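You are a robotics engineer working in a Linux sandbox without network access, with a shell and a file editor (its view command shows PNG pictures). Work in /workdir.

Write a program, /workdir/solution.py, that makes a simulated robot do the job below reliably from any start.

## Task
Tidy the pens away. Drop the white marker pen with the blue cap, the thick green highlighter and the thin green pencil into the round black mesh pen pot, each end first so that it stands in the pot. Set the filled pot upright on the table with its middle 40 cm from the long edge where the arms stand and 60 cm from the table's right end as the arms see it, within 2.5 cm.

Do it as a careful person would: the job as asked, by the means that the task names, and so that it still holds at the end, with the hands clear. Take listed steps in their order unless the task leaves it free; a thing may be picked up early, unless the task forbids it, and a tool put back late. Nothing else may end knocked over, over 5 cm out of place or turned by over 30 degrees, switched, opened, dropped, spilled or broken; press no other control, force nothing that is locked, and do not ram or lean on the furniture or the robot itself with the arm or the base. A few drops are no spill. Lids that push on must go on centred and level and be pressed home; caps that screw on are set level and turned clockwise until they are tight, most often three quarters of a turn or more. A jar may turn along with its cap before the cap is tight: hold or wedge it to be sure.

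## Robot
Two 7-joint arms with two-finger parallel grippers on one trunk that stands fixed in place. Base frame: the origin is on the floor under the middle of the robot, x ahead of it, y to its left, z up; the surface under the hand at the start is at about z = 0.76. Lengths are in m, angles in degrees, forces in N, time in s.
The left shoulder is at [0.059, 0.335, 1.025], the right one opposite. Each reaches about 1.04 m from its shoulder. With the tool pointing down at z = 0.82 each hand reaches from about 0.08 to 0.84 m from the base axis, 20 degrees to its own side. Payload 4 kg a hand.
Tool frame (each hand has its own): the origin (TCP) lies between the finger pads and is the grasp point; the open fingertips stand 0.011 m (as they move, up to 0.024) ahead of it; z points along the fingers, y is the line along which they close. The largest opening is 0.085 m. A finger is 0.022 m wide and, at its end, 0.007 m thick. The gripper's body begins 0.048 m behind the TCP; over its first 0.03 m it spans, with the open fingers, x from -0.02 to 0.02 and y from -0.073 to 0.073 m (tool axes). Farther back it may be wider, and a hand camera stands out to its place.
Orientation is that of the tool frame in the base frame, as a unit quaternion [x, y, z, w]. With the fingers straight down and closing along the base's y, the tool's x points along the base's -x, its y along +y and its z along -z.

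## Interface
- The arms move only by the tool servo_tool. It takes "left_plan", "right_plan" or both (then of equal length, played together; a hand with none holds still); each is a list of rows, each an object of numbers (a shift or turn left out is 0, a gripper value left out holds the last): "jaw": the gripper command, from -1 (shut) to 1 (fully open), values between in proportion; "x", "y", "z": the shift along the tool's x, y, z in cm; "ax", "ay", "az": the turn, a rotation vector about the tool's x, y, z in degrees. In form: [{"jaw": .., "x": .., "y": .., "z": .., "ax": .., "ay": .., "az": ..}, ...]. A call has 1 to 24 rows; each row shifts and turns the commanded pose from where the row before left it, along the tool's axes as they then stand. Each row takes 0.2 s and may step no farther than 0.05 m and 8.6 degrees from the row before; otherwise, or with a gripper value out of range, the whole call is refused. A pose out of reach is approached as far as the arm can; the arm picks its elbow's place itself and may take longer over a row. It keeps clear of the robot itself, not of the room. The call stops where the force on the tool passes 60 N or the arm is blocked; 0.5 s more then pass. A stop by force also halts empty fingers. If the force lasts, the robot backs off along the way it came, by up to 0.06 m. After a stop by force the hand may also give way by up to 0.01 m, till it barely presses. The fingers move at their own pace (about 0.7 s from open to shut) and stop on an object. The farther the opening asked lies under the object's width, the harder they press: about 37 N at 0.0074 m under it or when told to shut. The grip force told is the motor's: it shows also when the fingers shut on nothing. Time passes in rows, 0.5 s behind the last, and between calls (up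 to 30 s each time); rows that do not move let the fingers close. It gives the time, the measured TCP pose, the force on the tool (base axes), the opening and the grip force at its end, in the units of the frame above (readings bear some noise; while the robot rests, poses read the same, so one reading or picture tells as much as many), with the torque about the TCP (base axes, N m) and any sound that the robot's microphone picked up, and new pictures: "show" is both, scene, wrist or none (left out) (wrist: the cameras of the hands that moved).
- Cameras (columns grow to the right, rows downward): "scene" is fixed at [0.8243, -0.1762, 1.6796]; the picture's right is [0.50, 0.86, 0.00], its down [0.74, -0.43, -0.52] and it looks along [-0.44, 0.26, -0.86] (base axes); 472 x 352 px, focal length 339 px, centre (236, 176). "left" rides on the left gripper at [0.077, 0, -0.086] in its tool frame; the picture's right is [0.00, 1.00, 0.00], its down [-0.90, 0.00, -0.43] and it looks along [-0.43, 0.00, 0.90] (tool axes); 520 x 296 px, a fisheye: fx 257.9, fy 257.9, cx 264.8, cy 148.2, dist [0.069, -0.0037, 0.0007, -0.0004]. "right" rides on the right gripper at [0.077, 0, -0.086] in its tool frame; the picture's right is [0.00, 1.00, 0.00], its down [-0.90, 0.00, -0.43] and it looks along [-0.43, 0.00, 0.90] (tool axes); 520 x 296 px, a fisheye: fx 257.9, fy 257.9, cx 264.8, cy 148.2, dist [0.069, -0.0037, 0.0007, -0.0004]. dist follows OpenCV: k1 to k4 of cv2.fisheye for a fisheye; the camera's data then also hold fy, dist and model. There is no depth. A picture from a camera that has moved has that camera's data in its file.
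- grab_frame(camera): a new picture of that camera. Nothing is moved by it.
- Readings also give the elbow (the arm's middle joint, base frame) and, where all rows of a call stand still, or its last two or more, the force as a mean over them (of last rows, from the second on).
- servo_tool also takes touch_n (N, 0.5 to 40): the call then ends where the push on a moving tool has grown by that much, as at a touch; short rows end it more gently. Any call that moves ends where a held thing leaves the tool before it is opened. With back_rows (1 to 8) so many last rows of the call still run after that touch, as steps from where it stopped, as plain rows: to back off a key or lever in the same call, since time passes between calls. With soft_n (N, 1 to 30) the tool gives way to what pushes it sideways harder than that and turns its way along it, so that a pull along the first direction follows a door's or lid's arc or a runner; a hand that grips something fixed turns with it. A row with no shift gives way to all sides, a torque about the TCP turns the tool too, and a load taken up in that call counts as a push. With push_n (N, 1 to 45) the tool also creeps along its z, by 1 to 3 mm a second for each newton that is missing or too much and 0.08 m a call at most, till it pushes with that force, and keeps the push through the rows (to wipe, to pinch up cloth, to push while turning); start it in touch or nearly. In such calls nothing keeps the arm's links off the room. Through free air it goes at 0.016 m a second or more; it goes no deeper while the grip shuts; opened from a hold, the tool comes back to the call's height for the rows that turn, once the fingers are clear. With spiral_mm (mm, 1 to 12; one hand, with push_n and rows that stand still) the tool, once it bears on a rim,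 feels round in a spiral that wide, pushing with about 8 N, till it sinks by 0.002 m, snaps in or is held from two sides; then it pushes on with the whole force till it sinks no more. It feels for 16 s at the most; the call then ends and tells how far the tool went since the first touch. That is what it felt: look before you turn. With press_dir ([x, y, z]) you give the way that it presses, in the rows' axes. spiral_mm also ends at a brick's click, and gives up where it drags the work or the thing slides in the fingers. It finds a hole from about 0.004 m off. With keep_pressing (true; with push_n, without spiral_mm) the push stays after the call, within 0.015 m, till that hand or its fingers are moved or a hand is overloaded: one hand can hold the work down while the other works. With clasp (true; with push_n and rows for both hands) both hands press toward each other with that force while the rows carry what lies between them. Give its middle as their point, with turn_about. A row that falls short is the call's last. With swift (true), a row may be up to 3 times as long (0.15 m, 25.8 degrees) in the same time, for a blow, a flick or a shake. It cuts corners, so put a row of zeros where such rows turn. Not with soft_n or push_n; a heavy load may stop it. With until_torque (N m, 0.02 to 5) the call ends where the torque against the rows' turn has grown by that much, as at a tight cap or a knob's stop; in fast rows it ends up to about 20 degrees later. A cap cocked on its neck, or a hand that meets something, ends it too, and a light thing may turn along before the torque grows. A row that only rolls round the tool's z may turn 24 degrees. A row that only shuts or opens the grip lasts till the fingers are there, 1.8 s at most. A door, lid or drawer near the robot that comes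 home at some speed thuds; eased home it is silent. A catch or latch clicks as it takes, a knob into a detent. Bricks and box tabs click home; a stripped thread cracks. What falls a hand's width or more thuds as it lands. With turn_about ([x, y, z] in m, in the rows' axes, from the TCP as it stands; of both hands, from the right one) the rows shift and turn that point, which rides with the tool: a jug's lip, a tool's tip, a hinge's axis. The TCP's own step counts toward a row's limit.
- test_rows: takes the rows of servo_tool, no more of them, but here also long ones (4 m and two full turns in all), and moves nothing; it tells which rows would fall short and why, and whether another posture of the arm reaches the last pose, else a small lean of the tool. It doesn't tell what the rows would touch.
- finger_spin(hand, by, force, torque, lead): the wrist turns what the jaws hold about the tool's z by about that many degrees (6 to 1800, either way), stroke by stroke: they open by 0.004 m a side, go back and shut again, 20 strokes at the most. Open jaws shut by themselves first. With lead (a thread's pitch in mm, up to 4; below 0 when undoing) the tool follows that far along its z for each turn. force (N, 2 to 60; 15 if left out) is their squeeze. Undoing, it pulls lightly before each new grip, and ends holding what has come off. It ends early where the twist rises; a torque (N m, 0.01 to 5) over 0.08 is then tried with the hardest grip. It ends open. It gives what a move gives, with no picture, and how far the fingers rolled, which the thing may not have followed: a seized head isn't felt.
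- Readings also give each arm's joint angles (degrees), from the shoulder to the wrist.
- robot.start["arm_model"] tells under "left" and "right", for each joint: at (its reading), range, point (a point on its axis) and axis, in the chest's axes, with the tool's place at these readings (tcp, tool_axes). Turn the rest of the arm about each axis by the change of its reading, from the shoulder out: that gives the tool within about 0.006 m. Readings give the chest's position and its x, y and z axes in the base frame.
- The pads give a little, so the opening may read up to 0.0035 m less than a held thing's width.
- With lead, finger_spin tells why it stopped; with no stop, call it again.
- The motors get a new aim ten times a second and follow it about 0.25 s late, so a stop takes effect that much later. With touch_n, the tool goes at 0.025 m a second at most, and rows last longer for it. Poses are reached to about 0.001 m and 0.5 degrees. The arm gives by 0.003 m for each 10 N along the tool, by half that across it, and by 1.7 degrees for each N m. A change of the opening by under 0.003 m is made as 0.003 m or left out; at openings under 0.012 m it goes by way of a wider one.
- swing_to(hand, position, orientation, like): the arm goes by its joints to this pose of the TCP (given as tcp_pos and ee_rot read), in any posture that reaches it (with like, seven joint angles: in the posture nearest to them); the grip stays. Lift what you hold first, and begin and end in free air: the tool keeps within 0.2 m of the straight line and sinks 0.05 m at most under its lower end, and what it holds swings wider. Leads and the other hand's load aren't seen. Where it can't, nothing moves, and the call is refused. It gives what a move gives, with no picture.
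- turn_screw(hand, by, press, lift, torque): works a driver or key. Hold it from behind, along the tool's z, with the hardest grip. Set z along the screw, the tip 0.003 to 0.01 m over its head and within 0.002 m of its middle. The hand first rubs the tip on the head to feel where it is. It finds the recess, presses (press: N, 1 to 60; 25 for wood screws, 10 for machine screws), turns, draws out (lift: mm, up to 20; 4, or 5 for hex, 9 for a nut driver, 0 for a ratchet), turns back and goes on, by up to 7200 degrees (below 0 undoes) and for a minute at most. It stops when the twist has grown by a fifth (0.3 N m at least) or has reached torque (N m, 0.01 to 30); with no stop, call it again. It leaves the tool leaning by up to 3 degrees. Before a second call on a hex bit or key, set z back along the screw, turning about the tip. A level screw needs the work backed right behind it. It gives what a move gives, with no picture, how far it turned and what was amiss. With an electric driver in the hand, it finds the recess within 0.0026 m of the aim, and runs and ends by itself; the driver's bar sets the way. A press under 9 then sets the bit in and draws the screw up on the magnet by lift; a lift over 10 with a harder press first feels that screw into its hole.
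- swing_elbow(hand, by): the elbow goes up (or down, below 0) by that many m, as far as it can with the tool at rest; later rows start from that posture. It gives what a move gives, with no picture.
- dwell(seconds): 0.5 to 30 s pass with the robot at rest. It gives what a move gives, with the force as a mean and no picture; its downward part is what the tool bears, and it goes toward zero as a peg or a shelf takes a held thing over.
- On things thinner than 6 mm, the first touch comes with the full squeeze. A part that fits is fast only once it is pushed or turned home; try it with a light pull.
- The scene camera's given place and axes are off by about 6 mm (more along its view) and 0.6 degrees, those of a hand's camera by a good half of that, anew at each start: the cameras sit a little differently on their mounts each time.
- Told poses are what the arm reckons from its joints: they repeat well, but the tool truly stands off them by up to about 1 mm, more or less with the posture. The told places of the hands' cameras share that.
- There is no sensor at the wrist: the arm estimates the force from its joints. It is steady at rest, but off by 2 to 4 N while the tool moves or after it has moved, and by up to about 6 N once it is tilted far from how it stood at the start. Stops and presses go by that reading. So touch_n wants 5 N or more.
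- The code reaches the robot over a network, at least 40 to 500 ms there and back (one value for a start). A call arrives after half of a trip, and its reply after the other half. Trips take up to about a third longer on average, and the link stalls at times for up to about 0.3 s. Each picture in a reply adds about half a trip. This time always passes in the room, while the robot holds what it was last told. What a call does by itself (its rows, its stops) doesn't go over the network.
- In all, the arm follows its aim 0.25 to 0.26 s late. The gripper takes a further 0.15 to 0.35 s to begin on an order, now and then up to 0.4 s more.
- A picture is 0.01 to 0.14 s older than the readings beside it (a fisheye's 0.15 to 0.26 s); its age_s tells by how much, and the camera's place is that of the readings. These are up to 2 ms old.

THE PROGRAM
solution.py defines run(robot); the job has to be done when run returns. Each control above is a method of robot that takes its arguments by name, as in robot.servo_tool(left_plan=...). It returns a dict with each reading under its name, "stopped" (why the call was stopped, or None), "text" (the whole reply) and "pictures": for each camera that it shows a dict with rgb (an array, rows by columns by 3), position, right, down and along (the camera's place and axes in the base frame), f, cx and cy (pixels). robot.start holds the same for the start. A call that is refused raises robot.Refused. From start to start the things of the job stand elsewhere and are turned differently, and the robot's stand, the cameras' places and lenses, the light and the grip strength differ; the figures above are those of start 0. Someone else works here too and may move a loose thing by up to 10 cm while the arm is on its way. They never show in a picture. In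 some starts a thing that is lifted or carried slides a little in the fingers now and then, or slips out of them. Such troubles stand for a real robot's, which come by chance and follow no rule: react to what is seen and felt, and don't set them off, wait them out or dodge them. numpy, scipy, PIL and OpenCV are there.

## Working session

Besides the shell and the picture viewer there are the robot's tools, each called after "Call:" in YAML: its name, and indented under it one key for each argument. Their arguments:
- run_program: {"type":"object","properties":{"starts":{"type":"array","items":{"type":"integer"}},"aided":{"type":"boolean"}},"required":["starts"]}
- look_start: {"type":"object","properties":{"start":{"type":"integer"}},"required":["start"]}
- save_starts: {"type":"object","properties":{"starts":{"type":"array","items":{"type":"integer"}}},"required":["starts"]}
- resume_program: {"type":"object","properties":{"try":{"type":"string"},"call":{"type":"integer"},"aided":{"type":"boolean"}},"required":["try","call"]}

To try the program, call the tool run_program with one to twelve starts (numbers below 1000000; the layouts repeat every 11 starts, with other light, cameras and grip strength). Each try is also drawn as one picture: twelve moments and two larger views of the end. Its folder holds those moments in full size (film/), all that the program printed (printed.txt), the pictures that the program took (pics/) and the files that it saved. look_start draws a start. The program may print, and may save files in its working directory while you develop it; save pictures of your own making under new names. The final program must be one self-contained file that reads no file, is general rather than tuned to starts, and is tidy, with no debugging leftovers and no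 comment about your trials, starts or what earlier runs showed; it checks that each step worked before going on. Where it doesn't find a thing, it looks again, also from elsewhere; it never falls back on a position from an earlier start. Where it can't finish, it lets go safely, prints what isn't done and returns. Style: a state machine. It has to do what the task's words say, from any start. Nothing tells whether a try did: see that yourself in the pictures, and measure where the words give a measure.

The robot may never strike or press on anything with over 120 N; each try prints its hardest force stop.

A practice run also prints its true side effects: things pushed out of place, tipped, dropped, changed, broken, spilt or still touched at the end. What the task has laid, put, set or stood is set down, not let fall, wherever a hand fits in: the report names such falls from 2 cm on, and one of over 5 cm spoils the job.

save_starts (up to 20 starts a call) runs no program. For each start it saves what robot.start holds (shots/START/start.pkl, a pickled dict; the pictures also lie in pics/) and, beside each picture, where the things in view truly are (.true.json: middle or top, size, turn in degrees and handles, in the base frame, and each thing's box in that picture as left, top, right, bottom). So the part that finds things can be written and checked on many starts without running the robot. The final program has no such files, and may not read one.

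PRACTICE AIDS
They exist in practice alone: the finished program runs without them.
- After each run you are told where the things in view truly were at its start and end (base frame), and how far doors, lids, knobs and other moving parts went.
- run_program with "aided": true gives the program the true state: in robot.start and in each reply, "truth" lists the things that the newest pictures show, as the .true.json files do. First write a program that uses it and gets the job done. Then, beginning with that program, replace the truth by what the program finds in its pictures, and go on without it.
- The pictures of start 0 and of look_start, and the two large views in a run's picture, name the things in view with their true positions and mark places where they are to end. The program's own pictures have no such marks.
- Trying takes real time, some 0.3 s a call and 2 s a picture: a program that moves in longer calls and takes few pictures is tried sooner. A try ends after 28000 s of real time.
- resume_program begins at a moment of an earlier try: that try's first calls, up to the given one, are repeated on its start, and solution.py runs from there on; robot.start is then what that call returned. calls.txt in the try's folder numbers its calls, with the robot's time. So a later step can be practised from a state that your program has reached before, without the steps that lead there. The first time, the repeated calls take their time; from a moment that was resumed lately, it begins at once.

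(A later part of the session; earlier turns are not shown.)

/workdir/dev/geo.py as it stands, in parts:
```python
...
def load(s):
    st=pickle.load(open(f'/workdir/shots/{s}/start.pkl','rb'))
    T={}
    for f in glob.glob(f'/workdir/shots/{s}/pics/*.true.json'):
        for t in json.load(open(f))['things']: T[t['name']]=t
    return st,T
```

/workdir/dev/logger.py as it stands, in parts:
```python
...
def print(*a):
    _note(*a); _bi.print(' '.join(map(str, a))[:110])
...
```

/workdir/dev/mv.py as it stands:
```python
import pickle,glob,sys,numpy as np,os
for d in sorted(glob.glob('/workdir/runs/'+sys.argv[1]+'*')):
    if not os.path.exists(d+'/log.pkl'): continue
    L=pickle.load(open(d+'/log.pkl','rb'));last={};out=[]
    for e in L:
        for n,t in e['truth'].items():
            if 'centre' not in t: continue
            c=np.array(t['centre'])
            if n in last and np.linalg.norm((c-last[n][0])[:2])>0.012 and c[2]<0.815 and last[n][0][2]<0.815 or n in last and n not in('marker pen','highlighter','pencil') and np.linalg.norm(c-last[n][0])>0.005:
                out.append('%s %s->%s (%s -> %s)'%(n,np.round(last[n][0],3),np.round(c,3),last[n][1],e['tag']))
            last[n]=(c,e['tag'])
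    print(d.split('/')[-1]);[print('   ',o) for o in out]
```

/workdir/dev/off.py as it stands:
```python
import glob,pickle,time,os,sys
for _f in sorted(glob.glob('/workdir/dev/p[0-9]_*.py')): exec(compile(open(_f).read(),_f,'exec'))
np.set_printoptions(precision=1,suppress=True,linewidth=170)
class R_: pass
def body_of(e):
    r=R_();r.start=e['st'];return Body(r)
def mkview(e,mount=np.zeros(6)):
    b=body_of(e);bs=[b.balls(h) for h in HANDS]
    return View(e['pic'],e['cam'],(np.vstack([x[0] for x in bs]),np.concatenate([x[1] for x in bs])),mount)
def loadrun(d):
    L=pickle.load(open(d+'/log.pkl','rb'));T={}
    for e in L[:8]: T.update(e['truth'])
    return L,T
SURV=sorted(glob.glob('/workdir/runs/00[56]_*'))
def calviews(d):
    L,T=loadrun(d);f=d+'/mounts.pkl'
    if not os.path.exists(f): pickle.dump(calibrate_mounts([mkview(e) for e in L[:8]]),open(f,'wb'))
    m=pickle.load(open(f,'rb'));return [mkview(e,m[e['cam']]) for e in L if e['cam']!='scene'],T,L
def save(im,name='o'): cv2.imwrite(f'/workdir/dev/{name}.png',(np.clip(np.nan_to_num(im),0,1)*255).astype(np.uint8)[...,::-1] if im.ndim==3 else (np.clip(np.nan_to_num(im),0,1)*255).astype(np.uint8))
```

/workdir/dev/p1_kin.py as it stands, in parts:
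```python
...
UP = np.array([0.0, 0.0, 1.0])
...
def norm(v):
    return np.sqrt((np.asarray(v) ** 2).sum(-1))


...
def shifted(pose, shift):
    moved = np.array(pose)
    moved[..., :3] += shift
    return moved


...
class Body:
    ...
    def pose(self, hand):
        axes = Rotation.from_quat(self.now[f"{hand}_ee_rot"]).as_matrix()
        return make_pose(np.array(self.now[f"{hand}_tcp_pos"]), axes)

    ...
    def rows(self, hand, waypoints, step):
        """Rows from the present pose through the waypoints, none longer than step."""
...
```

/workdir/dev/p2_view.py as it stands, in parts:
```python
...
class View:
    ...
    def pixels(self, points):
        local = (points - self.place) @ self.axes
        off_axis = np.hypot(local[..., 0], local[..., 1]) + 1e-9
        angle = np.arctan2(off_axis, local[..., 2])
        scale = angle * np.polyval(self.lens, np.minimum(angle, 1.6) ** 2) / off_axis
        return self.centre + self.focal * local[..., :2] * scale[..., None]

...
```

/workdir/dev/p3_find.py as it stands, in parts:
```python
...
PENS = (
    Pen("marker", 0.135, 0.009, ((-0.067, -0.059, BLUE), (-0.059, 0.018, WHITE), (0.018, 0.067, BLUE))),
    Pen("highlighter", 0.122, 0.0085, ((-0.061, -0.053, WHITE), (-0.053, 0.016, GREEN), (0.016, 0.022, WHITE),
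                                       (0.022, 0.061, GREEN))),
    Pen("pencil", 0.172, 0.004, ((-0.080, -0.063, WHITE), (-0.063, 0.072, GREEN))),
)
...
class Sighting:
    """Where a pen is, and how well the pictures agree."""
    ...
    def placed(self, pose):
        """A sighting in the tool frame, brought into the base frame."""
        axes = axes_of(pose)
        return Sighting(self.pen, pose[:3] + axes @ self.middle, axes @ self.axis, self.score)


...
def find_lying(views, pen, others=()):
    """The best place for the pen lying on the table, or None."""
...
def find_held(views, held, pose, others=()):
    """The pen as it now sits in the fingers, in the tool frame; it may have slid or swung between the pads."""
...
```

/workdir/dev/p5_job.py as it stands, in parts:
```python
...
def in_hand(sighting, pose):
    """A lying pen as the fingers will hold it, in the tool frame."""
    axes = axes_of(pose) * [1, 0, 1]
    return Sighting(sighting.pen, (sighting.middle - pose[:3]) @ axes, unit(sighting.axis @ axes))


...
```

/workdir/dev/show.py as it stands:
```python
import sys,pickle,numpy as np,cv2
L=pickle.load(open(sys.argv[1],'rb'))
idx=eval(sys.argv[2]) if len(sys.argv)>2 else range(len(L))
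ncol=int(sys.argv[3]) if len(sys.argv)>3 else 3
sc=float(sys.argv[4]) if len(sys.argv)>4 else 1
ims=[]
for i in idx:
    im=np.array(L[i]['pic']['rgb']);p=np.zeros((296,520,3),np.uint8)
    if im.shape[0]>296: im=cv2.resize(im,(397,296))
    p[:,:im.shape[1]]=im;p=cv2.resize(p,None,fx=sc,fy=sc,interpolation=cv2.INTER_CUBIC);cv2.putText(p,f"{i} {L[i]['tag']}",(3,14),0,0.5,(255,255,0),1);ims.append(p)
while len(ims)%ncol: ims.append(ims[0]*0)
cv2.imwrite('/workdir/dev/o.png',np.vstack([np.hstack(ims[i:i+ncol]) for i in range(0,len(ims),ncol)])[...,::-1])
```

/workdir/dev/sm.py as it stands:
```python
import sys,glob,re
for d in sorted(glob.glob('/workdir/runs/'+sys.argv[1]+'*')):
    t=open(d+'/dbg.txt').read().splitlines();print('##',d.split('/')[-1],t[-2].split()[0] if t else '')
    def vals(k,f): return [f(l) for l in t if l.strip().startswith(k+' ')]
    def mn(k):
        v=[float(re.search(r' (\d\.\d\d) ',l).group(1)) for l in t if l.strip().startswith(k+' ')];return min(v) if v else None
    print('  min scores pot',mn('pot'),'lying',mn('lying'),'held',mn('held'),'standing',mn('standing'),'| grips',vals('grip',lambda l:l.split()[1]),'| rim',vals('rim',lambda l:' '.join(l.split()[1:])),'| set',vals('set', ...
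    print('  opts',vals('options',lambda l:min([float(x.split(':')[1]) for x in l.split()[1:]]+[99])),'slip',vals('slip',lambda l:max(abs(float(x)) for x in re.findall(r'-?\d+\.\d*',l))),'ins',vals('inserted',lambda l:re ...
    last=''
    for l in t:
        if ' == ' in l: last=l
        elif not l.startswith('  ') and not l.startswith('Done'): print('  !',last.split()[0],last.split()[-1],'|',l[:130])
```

Call:
run_program:
  starts: [6,11,12,13,15,16]
  aided: true

```text
start 6: the program ran to its end; ended at 1196 s after 555 calls; force stops 0; side effects: none; picture: runs/012_start6/film.png
truly, at the start (base frame, m): marker pen middle [0.372, 0.109, 0.769], turned 92.0 degrees; pen pot middle [0.512, -0.168, 0.809], turned -82.0 degrees; highlighter middle [0.66, 0.018, 0.768], turned 161.0 degrees; pencil middle [0.459, 0.329, 0.764], turned 34.0 degrees; craft table top [0.695, 0.2, 0.76], turned -90.0 degrees; eraser middle [0.37, -0.31, 0.766], turned -90.0 degrees; ink roller middle [0.617, -0.27, 0.767], turned -90.0 degrees; rubber roller middle [0.685, -0.27, 0.776], turned to 1.8 degrees (shut 0.0, open 360.0); craft heat tool middle [0.646, -0.385, 0.785], turned -90.0 degrees; heat tool switch middle [0.705, -0.386, 0.815], turned to -12.0 degrees (shut -12.0, open 12.0); white card with a blue corner middle [0.639, 0.176, 0.761], its own corners [[0.57, 0.231, 0.76], [0.569, 0.123, 0.76], [0.709, 0.122, 0.76], [0.709, 0.23, 0.76]], 100% lying open; blending tool for blue ink middle [0.653, 0.094, 0.773], turned -84.0 degrees
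truly, at the end (base frame, m): marker pen middle [0.69, -0.094, 0.831], turned 137.0 degrees; pen pot middle [0.67, -0.101, 0.809], turned -131.0 degrees; highlighter middle [0.677, -0.108, 0.822], turned -29.0 degrees; pencil middle [0.662, -0.117, 0.836], turned -87.0 degrees; craft table top [0.695, 0.2, 0.76], turned -90.0 degrees; embosser lever middle [0.617, -0.59, 0.875], turned to -0.0 degrees (shut 0.0, open 33.0); eraser middle [0.37, -0.31, 0.766], turned -90.0 degrees; craft heat tool middle [0.646, -0.385, 0.785], turned -90.0 degrees; embosser die middle [0.66, -0.59, 0.783], slid to -0.0 (shut 0.0, open 0.008); seal embosser middle [0.637, -0.59, 0.803], turned -90.0 degrees; heat tool switch middle [0.705, -0.386, 0.815], turned to -12.0 degrees (shut -12.0, open 12.0); ink roller middle [0.617, -0.27, 0.767], turned -90.0 degrees
truly, parts that move: rubber roller turns from 0 (shut) to 360 (open) degrees: 1.8 at the start, 1.8 to 1.8 on the way, 1.8 at the end; heat tool switch turns from -12 (shut) to 12 (open) degrees: -12 at the start, -12 to -12 on the way, -12 at the end; embosser lever turns from 0 (shut) to 33 (open) degrees: -0 at the start, -0 to -0 on the way, -0 at the end; embosser die slides from 0 (shut) to 8 (open) mm: -0 at the start, -0 to -0 on the way, -0 at the end
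The highlighter has moved.
grasp_pot: the pot has moved
grasp_pot: the pot has moved
grasp_pot: the pot has moved
grasp_pot: the pot has moved
grasp_pot: the pot has moved
grasp_pot: the pot has moved
grasp_pot: the pot has moved
grasp_pot: the pot has moved
grasp_pot: the pot has moved
Done: the three pens stand in the pot, and the pot is on its spot.

start 11: the program ran to its end; ended at 387 s after 183 calls; force stops 0; side effects: none; picture: runs/012_start11/film.png
truly, at the start (base frame, m): marker pen middle [0.321, 0.157, 0.769], turned 9.0 degrees; pen pot middle [0.344, 0.057, 0.809], turned 129.0 degrees; highlighter middle [0.632, -0.117, 0.768], turned 167.0 degrees; pencil middle [0.475, 0.121, 0.764], turned 105.0 degrees; craft table top [0.645, 0.25, 0.76], turned -90.0 degrees; ink roller middle [0.567, -0.22, 0.767], turned -90.0 degrees; eraser middle [0.32, -0.26, 0.766], turned -90.0 degrees; rubber roller middle [0.635, -0.22, 0.776], turned to 1.8 degrees (shut 0.0, open 360.0); white card with a blue corner middle [0.589, 0.226, 0.761], its own corners [[0.52, 0.281, 0.76], [0.519, 0.173, 0.76], [0.659, 0.172, 0.76], [0.659, 0.28, 0.76]], 100% lying open; blending tool for blue ink middle [0.603, 0.144, 0.773], turned -84.0 degrees; craft heat tool middle [0.596, -0.335, 0.785], turned -90.0 degrees; heat tool switch middle [0.655, -0.336, 0.815], turned to -12.0 degrees (shut -12.0, open 12.0); blue foam pad middle [0.642, 0.149, 0.779], turned -84.0 degrees; blue ink pad middle [0.595, 0.358, 0.768], turned -59.0 degrees
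truly, at the end (base frame, m): marker pen middle [0.606, -0.031, 0.831], turned 162.0 degrees; pen pot middle [0.621, -0.05, 0.809], turned 37.0 degrees; highlighter middle [0.623, -0.049, 0.819], turned 70.0 degrees; pencil middle [0.622, -0.071, 0.837], turned 137.0 degrees; embosser lever middle [0.567, -0.54, 0.875], turned to -0.0 degrees (shut 0.0, open 33.0); embosser die middle [0.61, -0.54, 0.783], slid to -0.0 (shut 0.0, open 0.008); seal embosser middle [0.587, -0.54, 0.803], turned -90.0 degrees; craft heat tool middle [0.596, -0.335, 0.785], turned -90.0 degrees; eraser middle [0.32, -0.26, 0.766], turned -90.0 degrees; heat tool switch middle [0.655, -0.336, 0.815], turned to -12.0 degrees (shut -12.0, open 12.0)
truly, parts that move: rubber roller turns from 0 (shut) to 360 (open) degrees: 1.8 at the start, 1.8 to 1.8 on the way, 1.8 at the end; heat tool switch turns from -12 (shut) to 12 (open) degrees: -12 at the start, -12 to -12 on the way, -12 at the end; embosser lever turns from 0 (shut) to 33 (open) degrees: -0 at the start, -0 to -0 on the way, -0 at the end; embosser die slides from 0 (shut) to 8 (open) mm: -0 at the start, -0 to -0 on the way, -0 at the end; mister trigger turns from 0 (shut) to 22 (open) degrees: -0 at the start, -0 to -0 on the way, -0 at the end
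grasp_pen: the marker is no longer where it was
Done: the three pens stand in the pot, and the pot is on its spot.

start 12: the program ran to its end; ended at 393 s after 174 calls; force stops 0; side effects: none; picture: runs/012_start12/film.png
truly, at the start (base frame, m): marker pen middle [0.314, -0.04, 0.769], turned -78.0 degrees; pen pot middle [0.418, -0.165, 0.809], turned -27.0 degrees; highlighter middle [0.434, -0.05, 0.768], turned 43.0 degrees; pencil middle [0.472, 0.311, 0.764], turned -87.0 degrees; craft table top [0.645, 0.2, 0.76], turned -90.0 degrees; blending tool for blue ink middle [0.603, 0.094, 0.773], turned -84.0 degrees; white card with a blue corner middle [0.589, 0.176, 0.761], its own corners [[0.52, 0.231, 0.76], [0.519, 0.123, 0.76], [0.659, 0.122, 0.76], [0.659, 0.23, 0.76]], 100% lying open; blue foam pad middle [0.642, 0.099, 0.779], turned -84.0 degrees; ink roller middle [0.567, -0.27, 0.767], turned -90.0 degrees; eraser middle [0.32, -0.31, 0.766], turned -90.0 degrees; blue ink pad middle [0.595, 0.308, 0.768], turned -59.0 degrees; rubber roller middle [0.635, -0.27, 0.776], turned to 1.8 degrees (shut 0.0, open 360.0)
truly, at the end (base frame, m): marker pen middle [0.626, -0.111, 0.831], turned -49.0 degrees; pen pot middle [0.616, -0.097, 0.809], turned -28.0 degrees; highlighter middle [0.633, -0.089, 0.825], turned -113.0 degrees; pencil middle [0.611, -0.112, 0.836], turned -106.0 degrees; craft table top [0.645, 0.2, 0.76], turned -90.0 degrees; embosser lever middle [0.567, -0.59, 0.875], turned to -0.0 degrees (shut 0.0, open 33.0); eraser middle [0.32, -0.31, 0.766], turned -90.0 degrees; craft heat tool middle [0.596, -0.385, 0.785], turned -90.0 degrees; embosser die middle [0.61, -0.59, 0.783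], slid to -0.0 (shut 0.0, open 0.008); seal embosser middle [0.587, -0.59, 0.803], turned -90.0 degrees; heat tool switch middle [0.655, -0.386, 0.815], turned to -12.0 degrees (shut -12.0, open 12.0); blue ink pad middle [0.595, 0.308, 0.768], turned -59.0 degrees; ink roller middle [0.567, -0.27, 0.767], turned -90.0 degrees
truly, parts that move: rubber roller turns from 0 (shut) to 360 (open) degrees: 1.8 at the start, 1.8 to 1.8 on the way, 1.8 at the end; embosser lever turns from 0 (shut) to 33 (open) degrees: -0 at the start, -0 to -0 on the way, -0 at the end; embosser die slides from 0 (shut) to 8 (open) mm: -0 at the start, -0 to -0 on the way, -0 at the end; heat tool switch turns from -12 (shut) to 12 (open) degrees: -12 at the start, -12 to -12 on the way, -12 at the end
insert_pen: right hand: stopped in row 3 (right hand): the held thing left the tool; the commanded pose is now
Done: the three pens stand in the pot, and the pot is on its spot.

start 13: the program ran to its end; ended at 381 s after 168 calls; force stops 0; side effects: none; picture: runs/012_start13/film.png
truly, at the start (base frame, m): marker pen middle [0.359, -0.177, 0.769], turned 32.0 degrees; pen pot middle [0.638, -0.094, 0.809], turned -106.0 degrees; highlighter middle [0.747, -0.069, 0.768], turned 81.0 degrees; pencil middle [0.346, 0.226, 0.764], turned 96.0 degrees; craft table top [0.695, 0.15, 0.76], turned -90.0 degrees; eraser middle [0.37, -0.36, 0.766], turned -90.0 degrees; ink roller middle [0.617, -0.32, 0.767], turned -90.0 degrees; white card with a blue corner middle [0.639, 0.126, 0.761], its own corners [[0.57, 0.181, 0.76], [0.569, 0.073, 0.76], [0.709, 0.072, 0.76], [0.709, 0.18, 0.76]], 100% lying open; blue ink pad middle [0.645, 0.258, 0.768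], turned -59.0 degrees; blending tool for blue ink middle [0.653, 0.044, 0.773], turned -84.0 degrees; rubber roller middle [0.684, -0.32, 0.776], turned to 1.8 degrees (shut 0.0, open 360.0); blue foam pad middle [0.692, 0.049, 0.779], turned -84.0 degrees
truly, at the end (base frame, m): marker pen middle [0.676, -0.164, 0.83], turned -111.0 degrees; pen pot middle [0.672, -0.148, 0.809], turned -110.0 degrees; highlighter middle [0.683, -0.143, 0.82], turned 124.0 degrees; pencil middle [0.662, -0.17, 0.84], turned 85.0 degrees; craft table top [0.695, 0.15, 0.76], turned -90.0 degrees; embosser lever middle [0.617, -0.64, 0.875], turned to -0.0 degrees (shut 0.0, open 33.0); eraser middle [0.37, -0.36, 0.766], turned -90.0 degrees; blank white card middle [0.625, 0.475, 0.761], its own corners [[0.553, 0.525, 0.76], [0.558, 0.417, 0.76], [0.698, 0.425, 0.76], [0.692, 0.532, 0.76]], 100% lying open; craft heat tool middle [0.646, -0.435, 0.785], turned -90.0 degrees; heat tool switch middle [0.705, -0.436, 0.815], turned to -12.0 degrees (shut -12.0, open 12.0); ink roller middle [0.617, -0.32, 0.767], turned -90.0 degrees; cream card middle [0.62, 0.615, 0.761], its own corners [[0.552, 0.671, 0.76], [0.548, 0.563, 0.76], [0.688, 0.558, 0.76], [0.692, 0.666, 0.76]], 100% lying open; embosser die middle [0.66, -0.64, 0.783], slid to -0.0 (shut 0.0, open 0.008); seal embosser middle [0.637, -0.64, 0.803], turned -90.0 degrees
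truly, parts that move: rubber roller turns from 0 (shut) to 360 (open) degrees: 1.8 at the start, 1.8 to 1.8 on the way, 1.8 at the end; embosser lever turns from 0 (shut) to 33 (open) degrees: -0 at the start, -0 to -0 on the way, -0 at the end; heat tool switch turns from -12 (shut) to 12 (open) degrees: -12 at the start, -12 to -12 on the way, -12 at the end; embosser die slides from 0 (shut) to 8 (open) mm: -0 at the start, -0 to -0 on the way, -0 at the end
Done: the three pens stand in the pot, and the pot is on its spot.

start 15: the program ran to its end; ended at 345 s after 160 calls; force stops 0; side effects: none; picture: runs/012_start15/film.png
truly, at the start (base frame, m): marker pen middle [0.257, -0.098, 0.769], turned 104.0 degrees; pen pot middle [0.526, -0.166, 0.809], turned -26.0 degrees; highlighter middle [0.477, 0.216, 0.768], turned 88.0 degrees; pencil middle [0.294, 0.198, 0.764], turned 1.0 degrees; craft table top [0.645, 0.2, 0.76], turned -90.0 degrees; white card with a blue corner middle [0.589, 0.177, 0.761], its own corners [[0.52, 0.231, 0.76], [0.519, 0.123, 0.76], [0.659, 0.122, 0.76], [0.659, 0.23, 0.76]], 100% lying open; eraser middle [0.32, -0.31, 0.766], turned -90.0 degrees; blending tool for blue ink middle [0.603, 0.094, 0.773], turned -84.0 degrees; ink roller middle [0.567, -0.27, 0.767], turned -90.0 degrees; blue foam pad middle [0.642, 0.099, 0.779], turned -84.0 degrees; blue ink pad middle [0.595, 0.308, 0.768], turned -59.0 degrees; rubber roller middle [0.635, -0.27, 0.776], turned to 1.8 degrees (shut 0.0, open 360.0); craft heat tool middle [0.596, -0.385, 0.785], turned -90.0 degrees; heat tool switch middle [0.655, -0.386, 0.815], turned to -12.0 degrees (shut -12.0, open 12.0); blue ink pad lid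 middle [0.684, 0.351, 0.767], turned -64.0 degrees
truly, at the end (base frame, m): marker pen middle [0.608, -0.094, 0.826], turned 32.0 degrees; pen pot middle [0.622, -0.102, 0.809], turned -28.0 degrees; highlighter middle [0.631, -0.086, 0.822], turned -40.0 degrees; pencil middle [0.629, -0.117, 0.836], turned -54.0 degrees; craft table top [0.645, 0.2, 0.76], turned -90.0 degrees; embosser lever middle [0.568, -0.59, 0.875], turned to -0.0 degrees (shut 0.0, open 33.0); eraser middle [0.32, -0.31, 0.766], turned -90.0 degrees; craft heat tool middle [0.596, -0.385, 0.785], turned -90.0 degrees; embosser die middle [0.61, -0.59, 0.783], slid to -0.0 (shut 0.0, open 0.008); seal embosser middle [0.587, -0.59, 0.803], turned -90.0 degrees; heat tool switch middle [0.655, -0.386, 0.815], turned to -12.0 degrees (shut -12.0, open 12.0); ink roller middle [0.567, -0.27, 0.767], turned -90.0 degrees
truly, parts that move: rubber roller turns from 0 (shut) to 360 (open) degrees: 1.8 at the start, 1.8 to 1.8 on the way, 1.8 at the end; heat tool switch turns from -12 (shut) to 12 (open) degrees: -12 at the start, -12 to -12 on the way, -12 at the end; embosser lever turns from 0 (shut) to 33 (open) degrees: -0 at the start, -0 to -0 on the way, -0 at the end; embosser die slides from 0 (shut) to 8 (open) mm: -0 at the start, -0 to -0 on the way, -0 at the end
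The marker has moved.
Done: the three pens stand in the pot, and the pot is on its spot.

start 16: the program ran to its end; ended at 326 s after 148 calls; force stops 0; side effects: none; picture: runs/012_start16/film.png
truly, at the start (base frame, m): marker pen middle [0.517, 0.051, 0.769], turned -175.0 degrees; pen pot middle [0.7, -0.042, 0.809], turned -179.0 degrees; highlighter middle [0.734, -0.217, 0.768], turned -46.0 degrees; pencil middle [0.369, 0.186, 0.764], turned 28.0 degrees; craft table top [0.695, 0.15, 0.76], turned -90.0 degrees; eraser middle [0.37, -0.36, 0.766], turned -90.0 degrees; ink roller middle [0.617, -0.32, 0.767], turned -90.0 degrees; white card with a blue corner middle [0.639, 0.127, 0.761], its own corners [[0.57, 0.181, 0.76], [0.569, 0.073, 0.76], [0.709, 0.072, 0.76], [0.709, 0.18, 0.76]], 100% lying open; blending tool for blue ink middle [0.653, 0.044, 0.773], turned -84.0 degrees; blue foam pad middle [0.692, 0.049, 0.779], turned -84.0 degrees; blue ink pad middle [0.645, 0.258, 0.768], turned -59.0 degrees; rubber roller middle [0.685, -0.32, 0.776], turned to 1.8 degrees (shut 0.0, open 360.0)
truly, at the end (base frame, m): marker pen middle [0.684, -0.13, 0.831], turned 57.0 degrees; pen pot middle [0.669, -0.151, 0.809], turned 180.0 degrees; highlighter middle [0.694, -0.153, 0.825], turned 71.0 degrees; pencil middle [0.683, -0.16, 0.836], turned -47.0 degrees; craft table top [0.695, 0.15, 0.76], turned -90.0 degrees; embosser lever middle [0.618, -0.64, 0.875], turned to -0.0 degrees (shut 0.0, open 33.0); eraser middle [0.37, -0.36, 0.766], turned -90.0 degrees; craft heat tool middle [0.646, -0.435, 0.785], turned -90.0 degrees; heat tool switch middle [0.705, -0.436, 0.815], turned to -12.0 degrees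 (shut -12.0, open 12.0); ink roller middle [0.617, -0.32, 0.767], turned -90.0 degrees; embosser die middle [0.66, -0.64, 0.783], slid to -0.0 (shut 0.0, open 0.008); seal embosser middle [0.637, -0.64, 0.803], turned -90.0 degrees
truly, parts that move: rubber roller turns from 0 (shut) to 360 (open) degrees: 1.8 at the start, 1.8 to 1.8 on the way, 1.8 at the end; embosser lever turns from 0 (shut) to 33 (open) degrees: -0 at the start, -0 to -0 on the way, -0 at the end; heat tool switch turns from -12 (shut) to 12 (open) degrees: -12 at the start, -12 to -12 on the way, -12 at the end; embosser die slides from 0 (shut) to 8 (open) mm: -0 at the start, -0 to -0 on the way, -0 at the end
Done: the three pens stand in the pot, and the pot is on its spot.
```

```bash
cd /workdir/dev; python sm.py 012; grep -A4 "== grasp_pot" ../runs/012_start6/dbg.txt | grep -v "^--" | head -50; python mv.py 012 | grep -v "grasp_pot"; python -c "
import pickle
L=pickle.load(open('../runs/012_start6/log.pkl','rb'))
print([(i,e['tag']) for i,e in enumerate(L) if 'grasp_pot' in e['tag']])"
```

```text
## 012_start11 369
  min scores pot 0.52 lying 0.26 held 0.5 standing 0.54 | grips ['0.02', '0.0167', '0.0077', '0.0059'] | rim ['right -100 2.28 1.58 3.2'] | set ['0.2']
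  opts [1.9, 1.9, 5.3, 3.8] slip [1.3, 2.7, 1.5] ins ['0.4', '0.1', '-0.4'] down ['-0.2', '0.3', '0.8']
  ! 56 marker | grasp_pen: the marker is no longer where it was
## 012_start12 374
  min scores pot 0.49 lying 0.83 held 0.64 standing 0.36 | grips ['0.0168', '0.0168', '0.0071', '0.0071'] | rim ['right 0 2.3 2.29 2.93'] | set ['0.0']
  opts [3.0, 3.9, 3.9] slip [2.7, 1.2] ins ['0.4', '-0.3'] down ['0.1', '0.1', '0.7']
  ! 88 marker | insert_pen: right hand: stopped in row 3 (right hand): the held thing left the tool; the commanded pose is now the measured one
## 012_start13 354
  min scores pot 0.6 lying 0.87 held 0.59 standing 0.57 | grips ['0.02', '0.0157', '0.0075', '0.0055'] | rim ['right 0 3.35 3.35 3.9'] | set ['-0.1']
  opts [2.0, 4.2, 4.0] slip [1.3, 1.7, 1.2, 1.0, 0.6] ins ['88.2', '87.7', '-0.9', '-1.', '0.8'] down ['0.3', '0.3', '1.6']
## 012_start15 325
  min scores pot 0.32 lying 0.57 held 0.62 standing 0.35 | grips ['0.0168', '0.0156', '0.0076', '0.0072'] | rim ['right 0 1.31 1.31 1.61'] | set ['2.0']
  opts [5.2, 4.3, 3.9, 4.1] slip [1.5, 2.2, 5.8] ins ['0.2', '-0.7', '0.1'] down ['0.5', '-0.1', '0.8']
  ! 58 marker | The marker has moved.
## 012_start16 307
  min scores pot 0.41 lying 0.88 held 0.63 standing 0.35 | grips ['0.0204', '0.0159', '0.0076', '0.0072'] | rim ['right 0 0.79 0.79 1.1'] | set ['0.0']
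  opts [2.3, 4.0, 4.0] slip [1.5, 1.4, 1.1] ins ['0.3', '-1.', '-0.5'] down ['0.3', '-0.8', '1.']
## 012_start6 1176
  min scores pot 0.41 lying 0.76 held 0.66 standing 0.48 | grips ['0.0167', '0.0167', '0.0075', '0.0054'] | rim ['right -50 1.38 1.03 1.84', 'right -50 0.79 0.44 1.25', 'right -50 0.88 0.53 1.34', 'right -50 0.78 0.43 1.24', 'right -50 0.76 0.42 1.23', 'right -50 0.83 0.48 1.29', 'right -50 0.97 0.62 1.43', 'right -50 0.94 0.59 1.4', 'right -50 0.95 0.47 1.41', 'right -50 0.91 0.56 1.37'] | set ['0.0']
  opts [2.1, 4.3, 7.2, 4.1] slip [1.1, 11.1, 4.8, 2.8] ins ['-0.3', '0.4', '0.3'] down ['-0.1', '-0.4', '0.7']
  ! 128 highlighter | The highlighter has moved.
  ! 302 grasp_pot | grasp_pot: the pot has moved
  ! 395 grasp_pot | grasp_pot: the pot has moved
  ! 489 grasp_pot | grasp_pot: the pot has moved
  ! 583 grasp_pot | grasp_pot: the pot has moved
  ! 676 grasp_pot | grasp_pot: the pot has moved
  ! 770 grasp_pot | grasp_pot: the pot has moved
  ! 863 grasp_pot | grasp_pot: the pot has moved
  ! 955 grasp_pot | grasp_pot: the pot has moved
  ! 1048 grasp_pot | grasp_pot: the pot has moved
302 == grasp_pot 
   pot 0.73 [ 0.513 -0.168] err [ 0.6 -0.3]
   pot 0.42 [ 0.505 -0.169] err [-7.  -0.7]
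grasp_pot: the pot has moved
307 == recover 
395 == grasp_pot 
   pot 0.74 [ 0.512 -0.168] err [0.2 0.2]
   pot 0.41 [ 0.505 -0.169] err [-7.4 -0.8]
grasp_pot: the pot has moved
400 == recover 
489 == grasp_pot 
   pot 0.72 [ 0.512 -0.168] err [0.1 0.1]
   pot 0.41 [ 0.505 -0.169] err [-7.4 -0.6]
grasp_pot: the pot has moved
493 == recover 
583 == grasp_pot 
   pot 0.72 [ 0.513 -0.168] err [ 0.5 -0.1]
   pot 0.43 [ 0.505 -0.168] err [-7.3  0.3]
grasp_pot: the pot has moved
587 == recover 
676 == grasp_pot 
   pot 0.72 [ 0.512 -0.167] err [-0.1  0.6]
   pot 0.43 [ 0.505 -0.169] err [-7.3 -0.9]
grasp_pot: the pot has moved
681 == recover 
770 == grasp_pot 
   pot 0.73 [ 0.512 -0.168] err [0.4 0.1]
   pot 0.42 [ 0.505 -0.169] err [-7.2 -0.9]
grasp_pot: the pot has moved
774 == recover 
863 == grasp_pot 
   pot 0.75 [ 0.512 -0.168] err [0.  0.2]
   pot 0.41 [ 0.504 -0.169] err [-7.5 -0.9]
grasp_pot: the pot has moved
867 == recover 
955 == grasp_pot 
   pot 0.73 [ 0.512 -0.168] err [0.3 0.4]
   pot 0.43 [ 0.505 -0.168] err [-7.1  0.3]
grasp_pot: the pot has moved
960 == recover 
1048 == grasp_pot 
   pot 0.73 [ 0.512 -0.167] err [0.2 0.6]
   pot 0.41 [ 0.505 -0.168] err [-6.5  0.2]
grasp_pot: the pot has moved
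1052 == recover 
1141 == grasp_pot 
   pot 0.72 [ 0.512 -0.168] err [0.3 0. ]
   pot 0.41 [ 0.512 -0.168] err [-0.4  0.1]
   grip 0.0054 [-0.2, 2.3, -0.8]
1149 == carry_pot 
012_start11
    marker pen [0.321 0.157 0.769]->[0.37  0.214 0.769] (grasp_pen l 60 -> grasp_pen l 62)
012_start12
012_start13
012_start15
    marker pen [ 0.257 -0.098  0.769]->[ 0.273 -0.161  0.769] (grasp_pen l 61 -> grasp_pen l 63)
012_start16
012_start6
    highlighter [0.66  0.018 0.768]->[ 0.626 -0.055  0.768] (grasp_pen r 132 -> grasp_pen r 133)
[(45, 'grasp_pot r 302'), (46, 'grasp_pot r 307'), (58, 'grasp_pot r 395'), (59, 'grasp_pot r 400'), (71, 'grasp_pot r 489'), (72, 'grasp_pot r 493'), (84, 'grasp_pot r 583'), (85, 'grasp_pot r 587'), (97, 'grasp_pot r 676'), (98, 'grasp_pot r 681'), (110, 'grasp_pot r 770'), (111, 'grasp_pot r 774'), (123, 'grasp_pot r 863'), (124, 'grasp_pot r 867'), (136, 'grasp_pot r 955'), (137, 'grasp_pot r 960'), (149, 'grasp_pot r 1048'), (150, 'grasp_pot r 1052'), (162, 'grasp_pot r 1141'), (163, 'grasp_pot r 1145')]
```

```bash
cd /workdir/dev && sed -n '/aim_pen marker/,/inspect_pot/p' ../runs/012_start13/dbg.txt | cut -c1-260; grep -H "standing.* 0\.[234]" ../runs/012_start1*/dbg.txt | cut -c9-; grep -B3 -A3 "pot 0\.[34]" ../runs/012_start15/dbg.txt
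```

```text
84 == aim_pen marker
   held marker 0.65 [ 0.639 -0.11   0.967] ax [-0.01 -0.09  1.  ] err [1 5 5]
   pot 0.79 [ 0.64  -0.094] err [1.6 0.1]
92 == insert_pen marker
   held marker 0.59 [ 0.645 -0.115  0.942] ax [-0.    0.01  1.  ] err [2 5 3]
   pot 0.79 [ 0.639 -0.094] err [1.5 0.3]
   slip [ 0.8 -1.3 -1.1]
   [stopped 95.9] stopped in row 6 (left hand): the force on the tool changed by as much as was asked; the commanded pose now lies on the row's line, as far along as the tool got
   inserted [-0.9 -0.7 88.2]
97 == aim_pen marker
   held marker 0.62 [ 0.647 -0.113  0.959] ax [0.   0.01 1.  ] err [3 6 4]
   pot 0.81 [ 0.64  -0.094] err [ 1.6 -0.1]
102 == insert_pen marker
   held marker 0.61 [ 0.645 -0.115  0.944] ax [ 0. -0.  1.] err [2 5 4]
   pot 0.79 [ 0.64  -0.094] err [1.6 0.4]
   slip [-0.1 -1.7 -0.2]
   [stopped 105.4] stopped in row 6 (left hand): the force on the tool changed by as much as was asked; the commanded pose now lies on the row's line, as far along as the tool got
   inserted [-0.2 -0.4 87.7]
107 == aim_pen marker
   held marker 0.61 [ 0.645 -0.115  0.958] ax [-0.01  0.02  1.  ] err [2 5 2]
   pot 0.80 [ 0.64  -0.095] err [1.9 0.3]
111 == insert_pen marker
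   held marker 0.62 [ 0.65  -0.076  0.945] ax [ 0.01 -0.01  1.  ] err [2 5 4]
   pot 0.78 [ 0.639 -0.095] err [1.4 0.3]
   slip [0.4 1.2 1.1]
   inserted [ 0.5  0.9 -0.9]
123 == inspect_pot marker
012_start11/dbg.txt:   standing highlighter 0.74 [0.363 0.063 0.824] ax [0.05 0.25 0.97] err [ 0 -3  0]
012_start11/dbg.txt:   standing pencil 0.62 [0.365 0.068 0.843] ax [0.36 0.21 0.91] err [-1 10  5]
012_start11/dbg.txt:   standing pencil 0.79 [ 0.623 -0.072  0.839] ax [-0.4   0.37 -0.84] err [ 1 -1  2]
012_start12/dbg.txt:   standing marker 0.53 [ 0.426 -0.179  0.832] ax [-0.01  0.   -1.  ] err [-2  0  1]
012_start12/dbg.txt:   standing marker 0.47 [ 0.426 -0.181  0.832] ax [-0.01 -0.01 -1.  ] err [-2 -2  1]
012_start12/dbg.txt:   standing highlighter 0.63 [ 0.433 -0.158  0.826] ax [-0.01  0.   -1.  ] err [-2 -1  1]
012_start12/dbg.txt:   standing marker 0.39 [ 0.43  -0.184  0.832] ax [ 0.04 -0.03 -1.  ] err [ 2 -5  1]
012_start12/dbg.txt:   standing highlighter 0.56 [ 0.436 -0.157  0.826] ax [-0.01 -0.05  1.  ] err [1 0 1]
012_start12/dbg.txt:   standing pencil 0.76 [ 0.425 -0.139  0.851] ax [-0.    0.01 -1.  ] err [-1  0  1]
012_start12/dbg.txt:   standing marker 0.36 [ 0.622 -0.112  0.836] ax [ 0.07 -0.03  1.  ] err [-4 -1  5]
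012_start13/dbg.txt:   standing pencil 0.75 [ 0.615 -0.112  0.847] ax [ 0.12  0.31 -0.94] err [-1  1  2]
012_start13/dbg.txt:   standing highlighter 0.63 [ 0.683 -0.142  0.818] ax [-0.31  0.39 -0.87] err [ 0  1 -2]
012_start13/dbg.txt:   standing pencil 0.75 [ 0.661 -0.168  0.843] ax [ 0.04  0.45 -0.89] err [-1  2  3]
012_start15/dbg.txt:   standing marker 0.35 [ 0.537 -0.145  0.832] ax [-0.01 -0.01 -1.  ] err [1 3 1]
012_start15/dbg.txt:   standing marker 0.76 [ 0.611 -0.093  0.824] ax [ 0.41  0.25 -0.88] err [ 3  1 -2]
012_start15/dbg.txt:   standing highlighter 0.48 [ 0.631 -0.088  0.82 ] ax [ 0.35 -0.28 -0.89] err [ 0 -2 -2]
012_start15/dbg.txt:   standing pencil 0.75 [ 0.631 -0.119  0.842] ax [-0.36  0.46 -0.81] err [ 2 -2  6]
012_start16/dbg.txt:   standing pencil 0.35 [ 0.706 -0.035  0.849] ax [ 0.23 -0.14  0.96] err [-3  1  2]
012_start16/dbg.txt:   standing pencil 0.68 [ 0.682 -0.157  0.836] ax [ 0.38 -0.42  0.82] err [-1  3  0]
   rim right 0 1.31 1.31 1.61
290 == grasp_pot 
   pot 0.58 [ 0.527 -0.167] err [ 0.5 -0.6]
   pot 0.32 [ 0.526 -0.166] err [-0.4  0.1]
   grip 0.0072 [0.6, -2.4, 1.5]
299 == carry_pot 
   [stopped 305.1] stopped in row 8 (right hand): the force on the tool changed by as much as was asked; the commanded pose now lies on the row's line, as far along as the tool got
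```

```bash
cd /workdir/dev && python -c "
import pickle
L=pickle.load(open('../runs/012_start13/log.pkl','rb'))
print([(i,e['tag']) for i,e in enumerate(L)][10:24])
for i in (13,14): print(L[i]['truth'].get('marker pen'))"; python show.py ../runs/012_start13/log.pkl "[13,14]" 2 1.5
```

```text
[(10, 'grasp_pen l 66'), (11, 'aim_pen l 84'), (12, 'aim_pen r 90'), (13, 'insert_pen l 93'), (14, 'insert_pen r 93'), (15, 'aim_pen l 97'), (16, 'aim_pen r 99'), (17, 'insert_pen l 103'), (18, 'insert_pen r 103'), (19, 'aim_pen l 107'), (20, 'aim_pen r 109'), (21, 'insert_pen l 113'), (22, 'insert_pen r 113'), (23, 'inspect_pot r 125')]
{'name': 'marker pen', 'centre': [0.643, -0.12, 0.939], 'size': [0.135, 0.02, 0.018], 'yaw': 85.0, 'tilt': 95, 'foot_top_z': [0.871, 1.007]}
{'name': 'marker pen', 'centre': [0.643, -0.12, 0.939], 'size': [0.135, 0.02, 0.018], 'yaw': 85.0, 'tilt': 95, 'foot_top_z': [0.871, 1.007]}
```

View /workdir/dev/o.png

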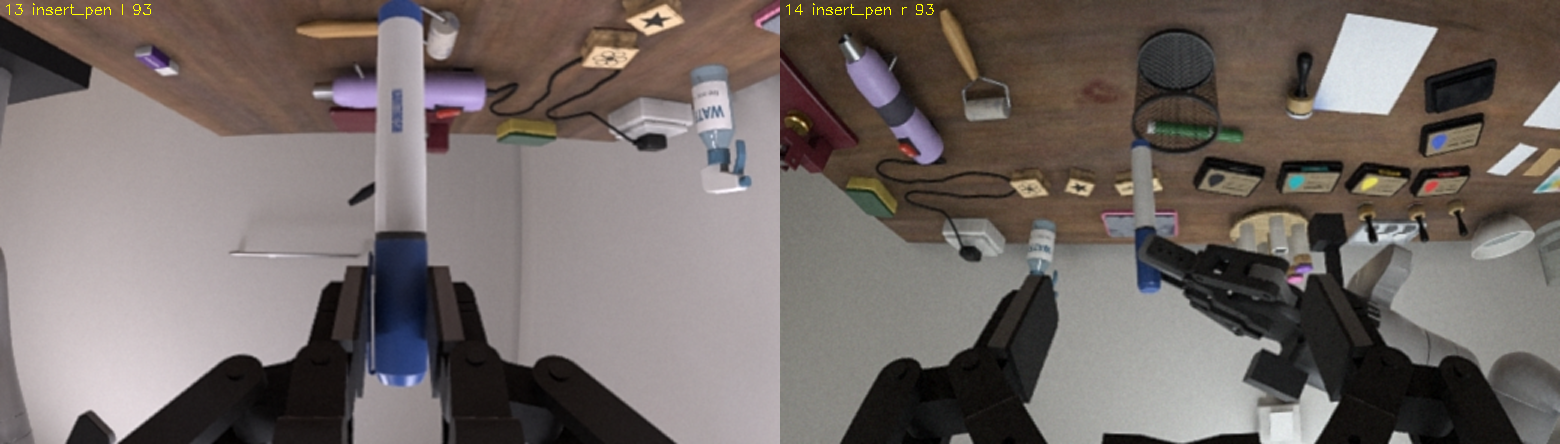

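```bash
cd /workdir/dev && cat > t10.py <<'E'
exec(open('off.py').read())
TN={'marker':'marker pen','highlighter':'highlighter','pencil':'pencil'}
def cases():
    out=[]
    for d in sorted(glob.glob('/workdir/runs/01*')):
        if not os.path.exists(d+'/log.pkl'): continue
        L,T=loadrun(d)
        if not T: continue
        f=d+'/mounts.pkl'
        if not os.path.exists(f): calviews(d)
        m=pickle.load(open(f,'rb'));held=None
        for i,e in enumerate(L[:-1]):
            tag=e['tag'].split()[0]
            if tag=='grasp_pen' and L[i+1]['tag'].startswith('aim_pen'):
                hand=e['cam'];pose=shifted(body_of(e).pose(hand),-0.02*UP);v=mkview(e,m[hand])
                pen=min(PENS,key=lambda p:norm(np.array(e['truth'].get(TN[p.name],{'centre':[9,9,9]})['centre'])-pose[:3]))
                held=in_hand(find_lying([v],pen),pose)
            if tag in('aim_pen','insert_pen') and held and e['cam']==hand and L[i+1]['tag'].startswith(tag) and L[i+1]['cam']!=hand:
                t=L[i+1]['truth'].get(TN[pen.name]) or e['truth'].get(TN[pen.name])
                others=[]
                if pen.name=='pencil':
                    h=L[i+1]['truth'].get('highlighter')
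                    if h: others=[Sighting(PENS[1],np.array(h['centre']),UP)]
                out.append((d.split('/')[-1],i,[e,L[i+1]],m,held,body_of(e).pose(hand),np.array(t['centre']),others))
    return out
pickle.dump([(a,b,c,d,(PENS.index(h.pen),h.middle,h.axis),f,g,[(o.middle,o.axis) for o in os_]) for a,b,c,d,h,f,g,os_ in cases()],open('held.pkl','wb'))
E
time python t10.py; cat > t11.py <<'E'
exec(open('off.py').read())
from multiprocessing import Pool
C=pickle.load(open('held.pkl','rb'));_ps=pen_score
def one(a):
    (name,i,es,m,(k,mid,ax),pose,tr,os_),w=a
    globals()['pen_score']=lambda v,p,mm,aa,o=(),white=0:_ps(v,p,mm,aa,o,w)
    s=find_held([mkview(e,m[e['cam']]) for e in es],Sighting(PENS[k],mid,ax),pose,[Sighting(PENS[1],*o) for o in os_]).placed(pose)
    return np.r_[1000*(s.middle-tr),s.score]
if __name__=='__main__':
  with Pool(os.cpu_count()) as P:
    for w in eval(sys.argv[1]):
        R=np.array(P.map(one,[(c,w) for c in C]));K=np.array([c[4][0] for c in C])
        for k in range(3):
            e=norm(R[K==k,:2]);print(w,PENS[k].name,len(e),'xy mean %.1f p90 %.1f max %.1f'%(e.mean(),np.percentile(e,90),e.max()),'z %.1f+-%.1f'%(R[K==k,2].mean(),R[K==k,2].std()),'score min %.2f'%R[K==k,3].min(),[(C[j][0][4:],C[j][1]) for j in np.flatnonzero((K==k)&(norm(R[:,:2])>3.5))])
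E
nproc; time python t11.py "[0,0.3,0.7]"
```

```text
2
0 marker 33 xy mean 2.4 p90 5.2 max 5.9 z -1.9+-2.8 score min 0.46 [('start7', 13), ('start13', 11), ('start13', 13), ('start13', 17), ('start13', 21), ('start16', 13)]
0 highlighter 32 xy mean 1.4 p90 2.9 max 3.8 z -4.5+-3.0 score min 0.71 [('start7', 21)]
0 pencil 30 xy mean 1.4 p90 2.2 max 3.0 z -1.7+-2.8 score min 0.62 []
0.3 marker 33 xy mean 2.0 p90 3.4 max 6.0 z -2.5+-2.2 score min 0.33 [('start2', 13), ('start16', 11), ('start16', 13)]
0.3 highlighter 32 xy mean 1.3 p90 2.6 max 3.8 z -4.5+-2.9 score min 0.69 [('start7', 21)]
0.3 pencil 30 xy mean 1.5 p90 2.1 max 3.0 z -1.9+-2.7 score min 0.59 []
0.7 marker 33 xy mean 2.2 p90 3.7 max 6.4 z -2.9+-2.2 score min 0.22 [('start2', 11), ('start2', 13), ('start16', 11), ('start16', 13)]
0.7 highlighter 32 xy mean 1.3 p90 2.6 max 3.0 z -4.6+-3.1 score min 0.67 []
0.7 pencil 30 xy mean 1.3 p90 2.2 max 2.9 z -1.8+-2.7 score min 0.57 []
real	0m50.936s
user	0m47.711s
sys	0m4.050s

real	0m31.370s
user	0m59.367s
sys	0m2.314s
```

```bash
cd /workdir/dev && cat > t12.py <<'E'
exec(open('off.py').read())
C=pickle.load(open('held.pkl','rb'));rows=[]
for name,i,es,m,(k,mid,ax),pose,tr,os_ in C:
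    if (name[4:],i) not in eval(sys.argv[1]): continue
    V=[mkview(e,m[e['cam']]) for e in es]
    s=find_held(V,Sighting(PENS[k],mid,ax),pose,[Sighting(PENS[1],*o) for o in os_]).placed(pose)
    print(name,i,1000*(s.middle-tr),s.score)
    row=[]
    for v,e in zip(V,es):
        for im in (np.array(e['pic']['rgb'])/255.,np.nan_to_num(v.maps['paint'],nan=0.2)):
            c=v.pixels(s.middle).astype(int);z=3 if norm(v.place-s.middle)>0.2 else 1.2
            M=np.array([[z,0,150-z*c[0]],[0,z,170-z*c[1]]]);p=cv2.warpAffine(im.astype(np.float32),M,(300,340))
            for q in v.pixels(s.ends): cv2.circle(p,tuple((M@np.r_[q,1]).astype(int)),3,(1,1,0),1)
            cv2.circle(p,tuple((M@np.r_[v.pixels(tr),1]).astype(int)),3,(0,1,1),1)
            row.append(p)
    rows.append(np.hstack(row))
save(np.vstack(rows))
E
python t12.py "[('start13',13),('start16',13),('start2',13)]"
```

```text
010_start2 13 [-2.   1.8 -2. ] 0.47625577655776025Traceback (most recent call last):
  File "/workdir/dev/t12.py", line 12, in <module>
    M=np.array([[z,0,150-z*c[0]],[0,z,170-z*c[1]]]);p=cv2.warpAffine(im.astype(np.float32),M,(300,340))
                                                      ~~~~~~~~~~~~~~^^^^^^^^^^^^^^^^^^^^^^^^^^^^^^^^^^^
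cv2.error: OpenCV(4.12.0) /io/opencv/modules/imgproc/src/imgwarp.cpp:2729: error: (-215:Assertion failed) (M0.type() == CV_32F || M0.type() == CV_64F) && M0.rows == 2 && M0.cols == 3 in function 'warpAffine'
```

View /workdir/dev/o.png

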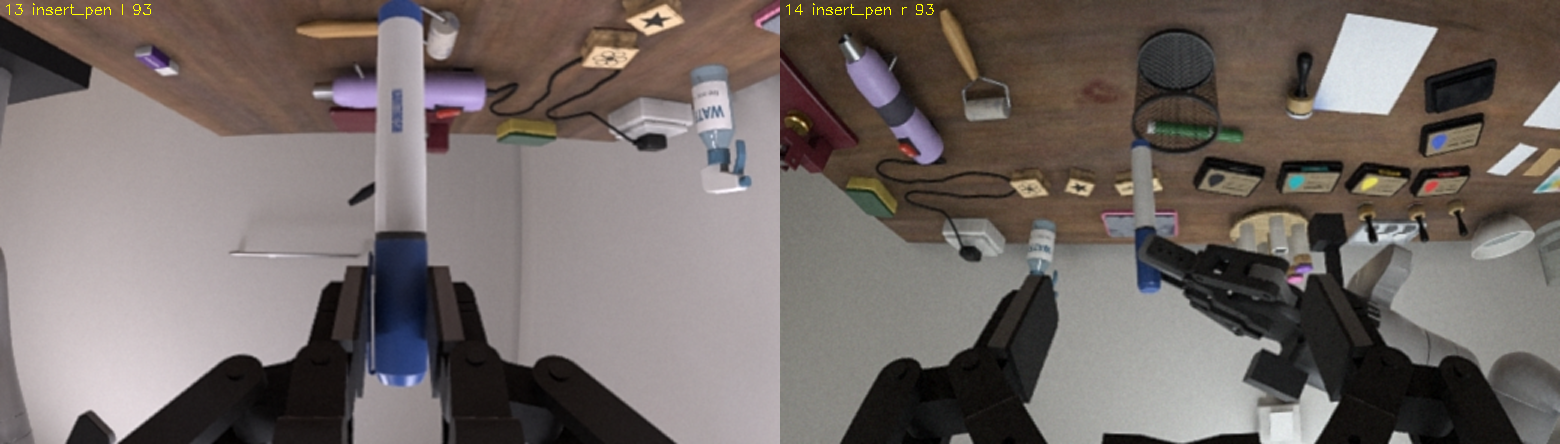

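```bash
cd /workdir/dev && sed -i 's/;z=3 if/;z=3.0 if/' t12.py && python t12.py "[('start13',13),('start16',13),('start2',13)]"
```

```text
010_start2 13 [-2.   1.8 -2. ] 0.47625577655776025
012_start13 13 [2.1 5.3 3.3] 0.5868699700406902
012_start16 13 [-2.8  2.7 -1.7] 0.6076808250933579
```

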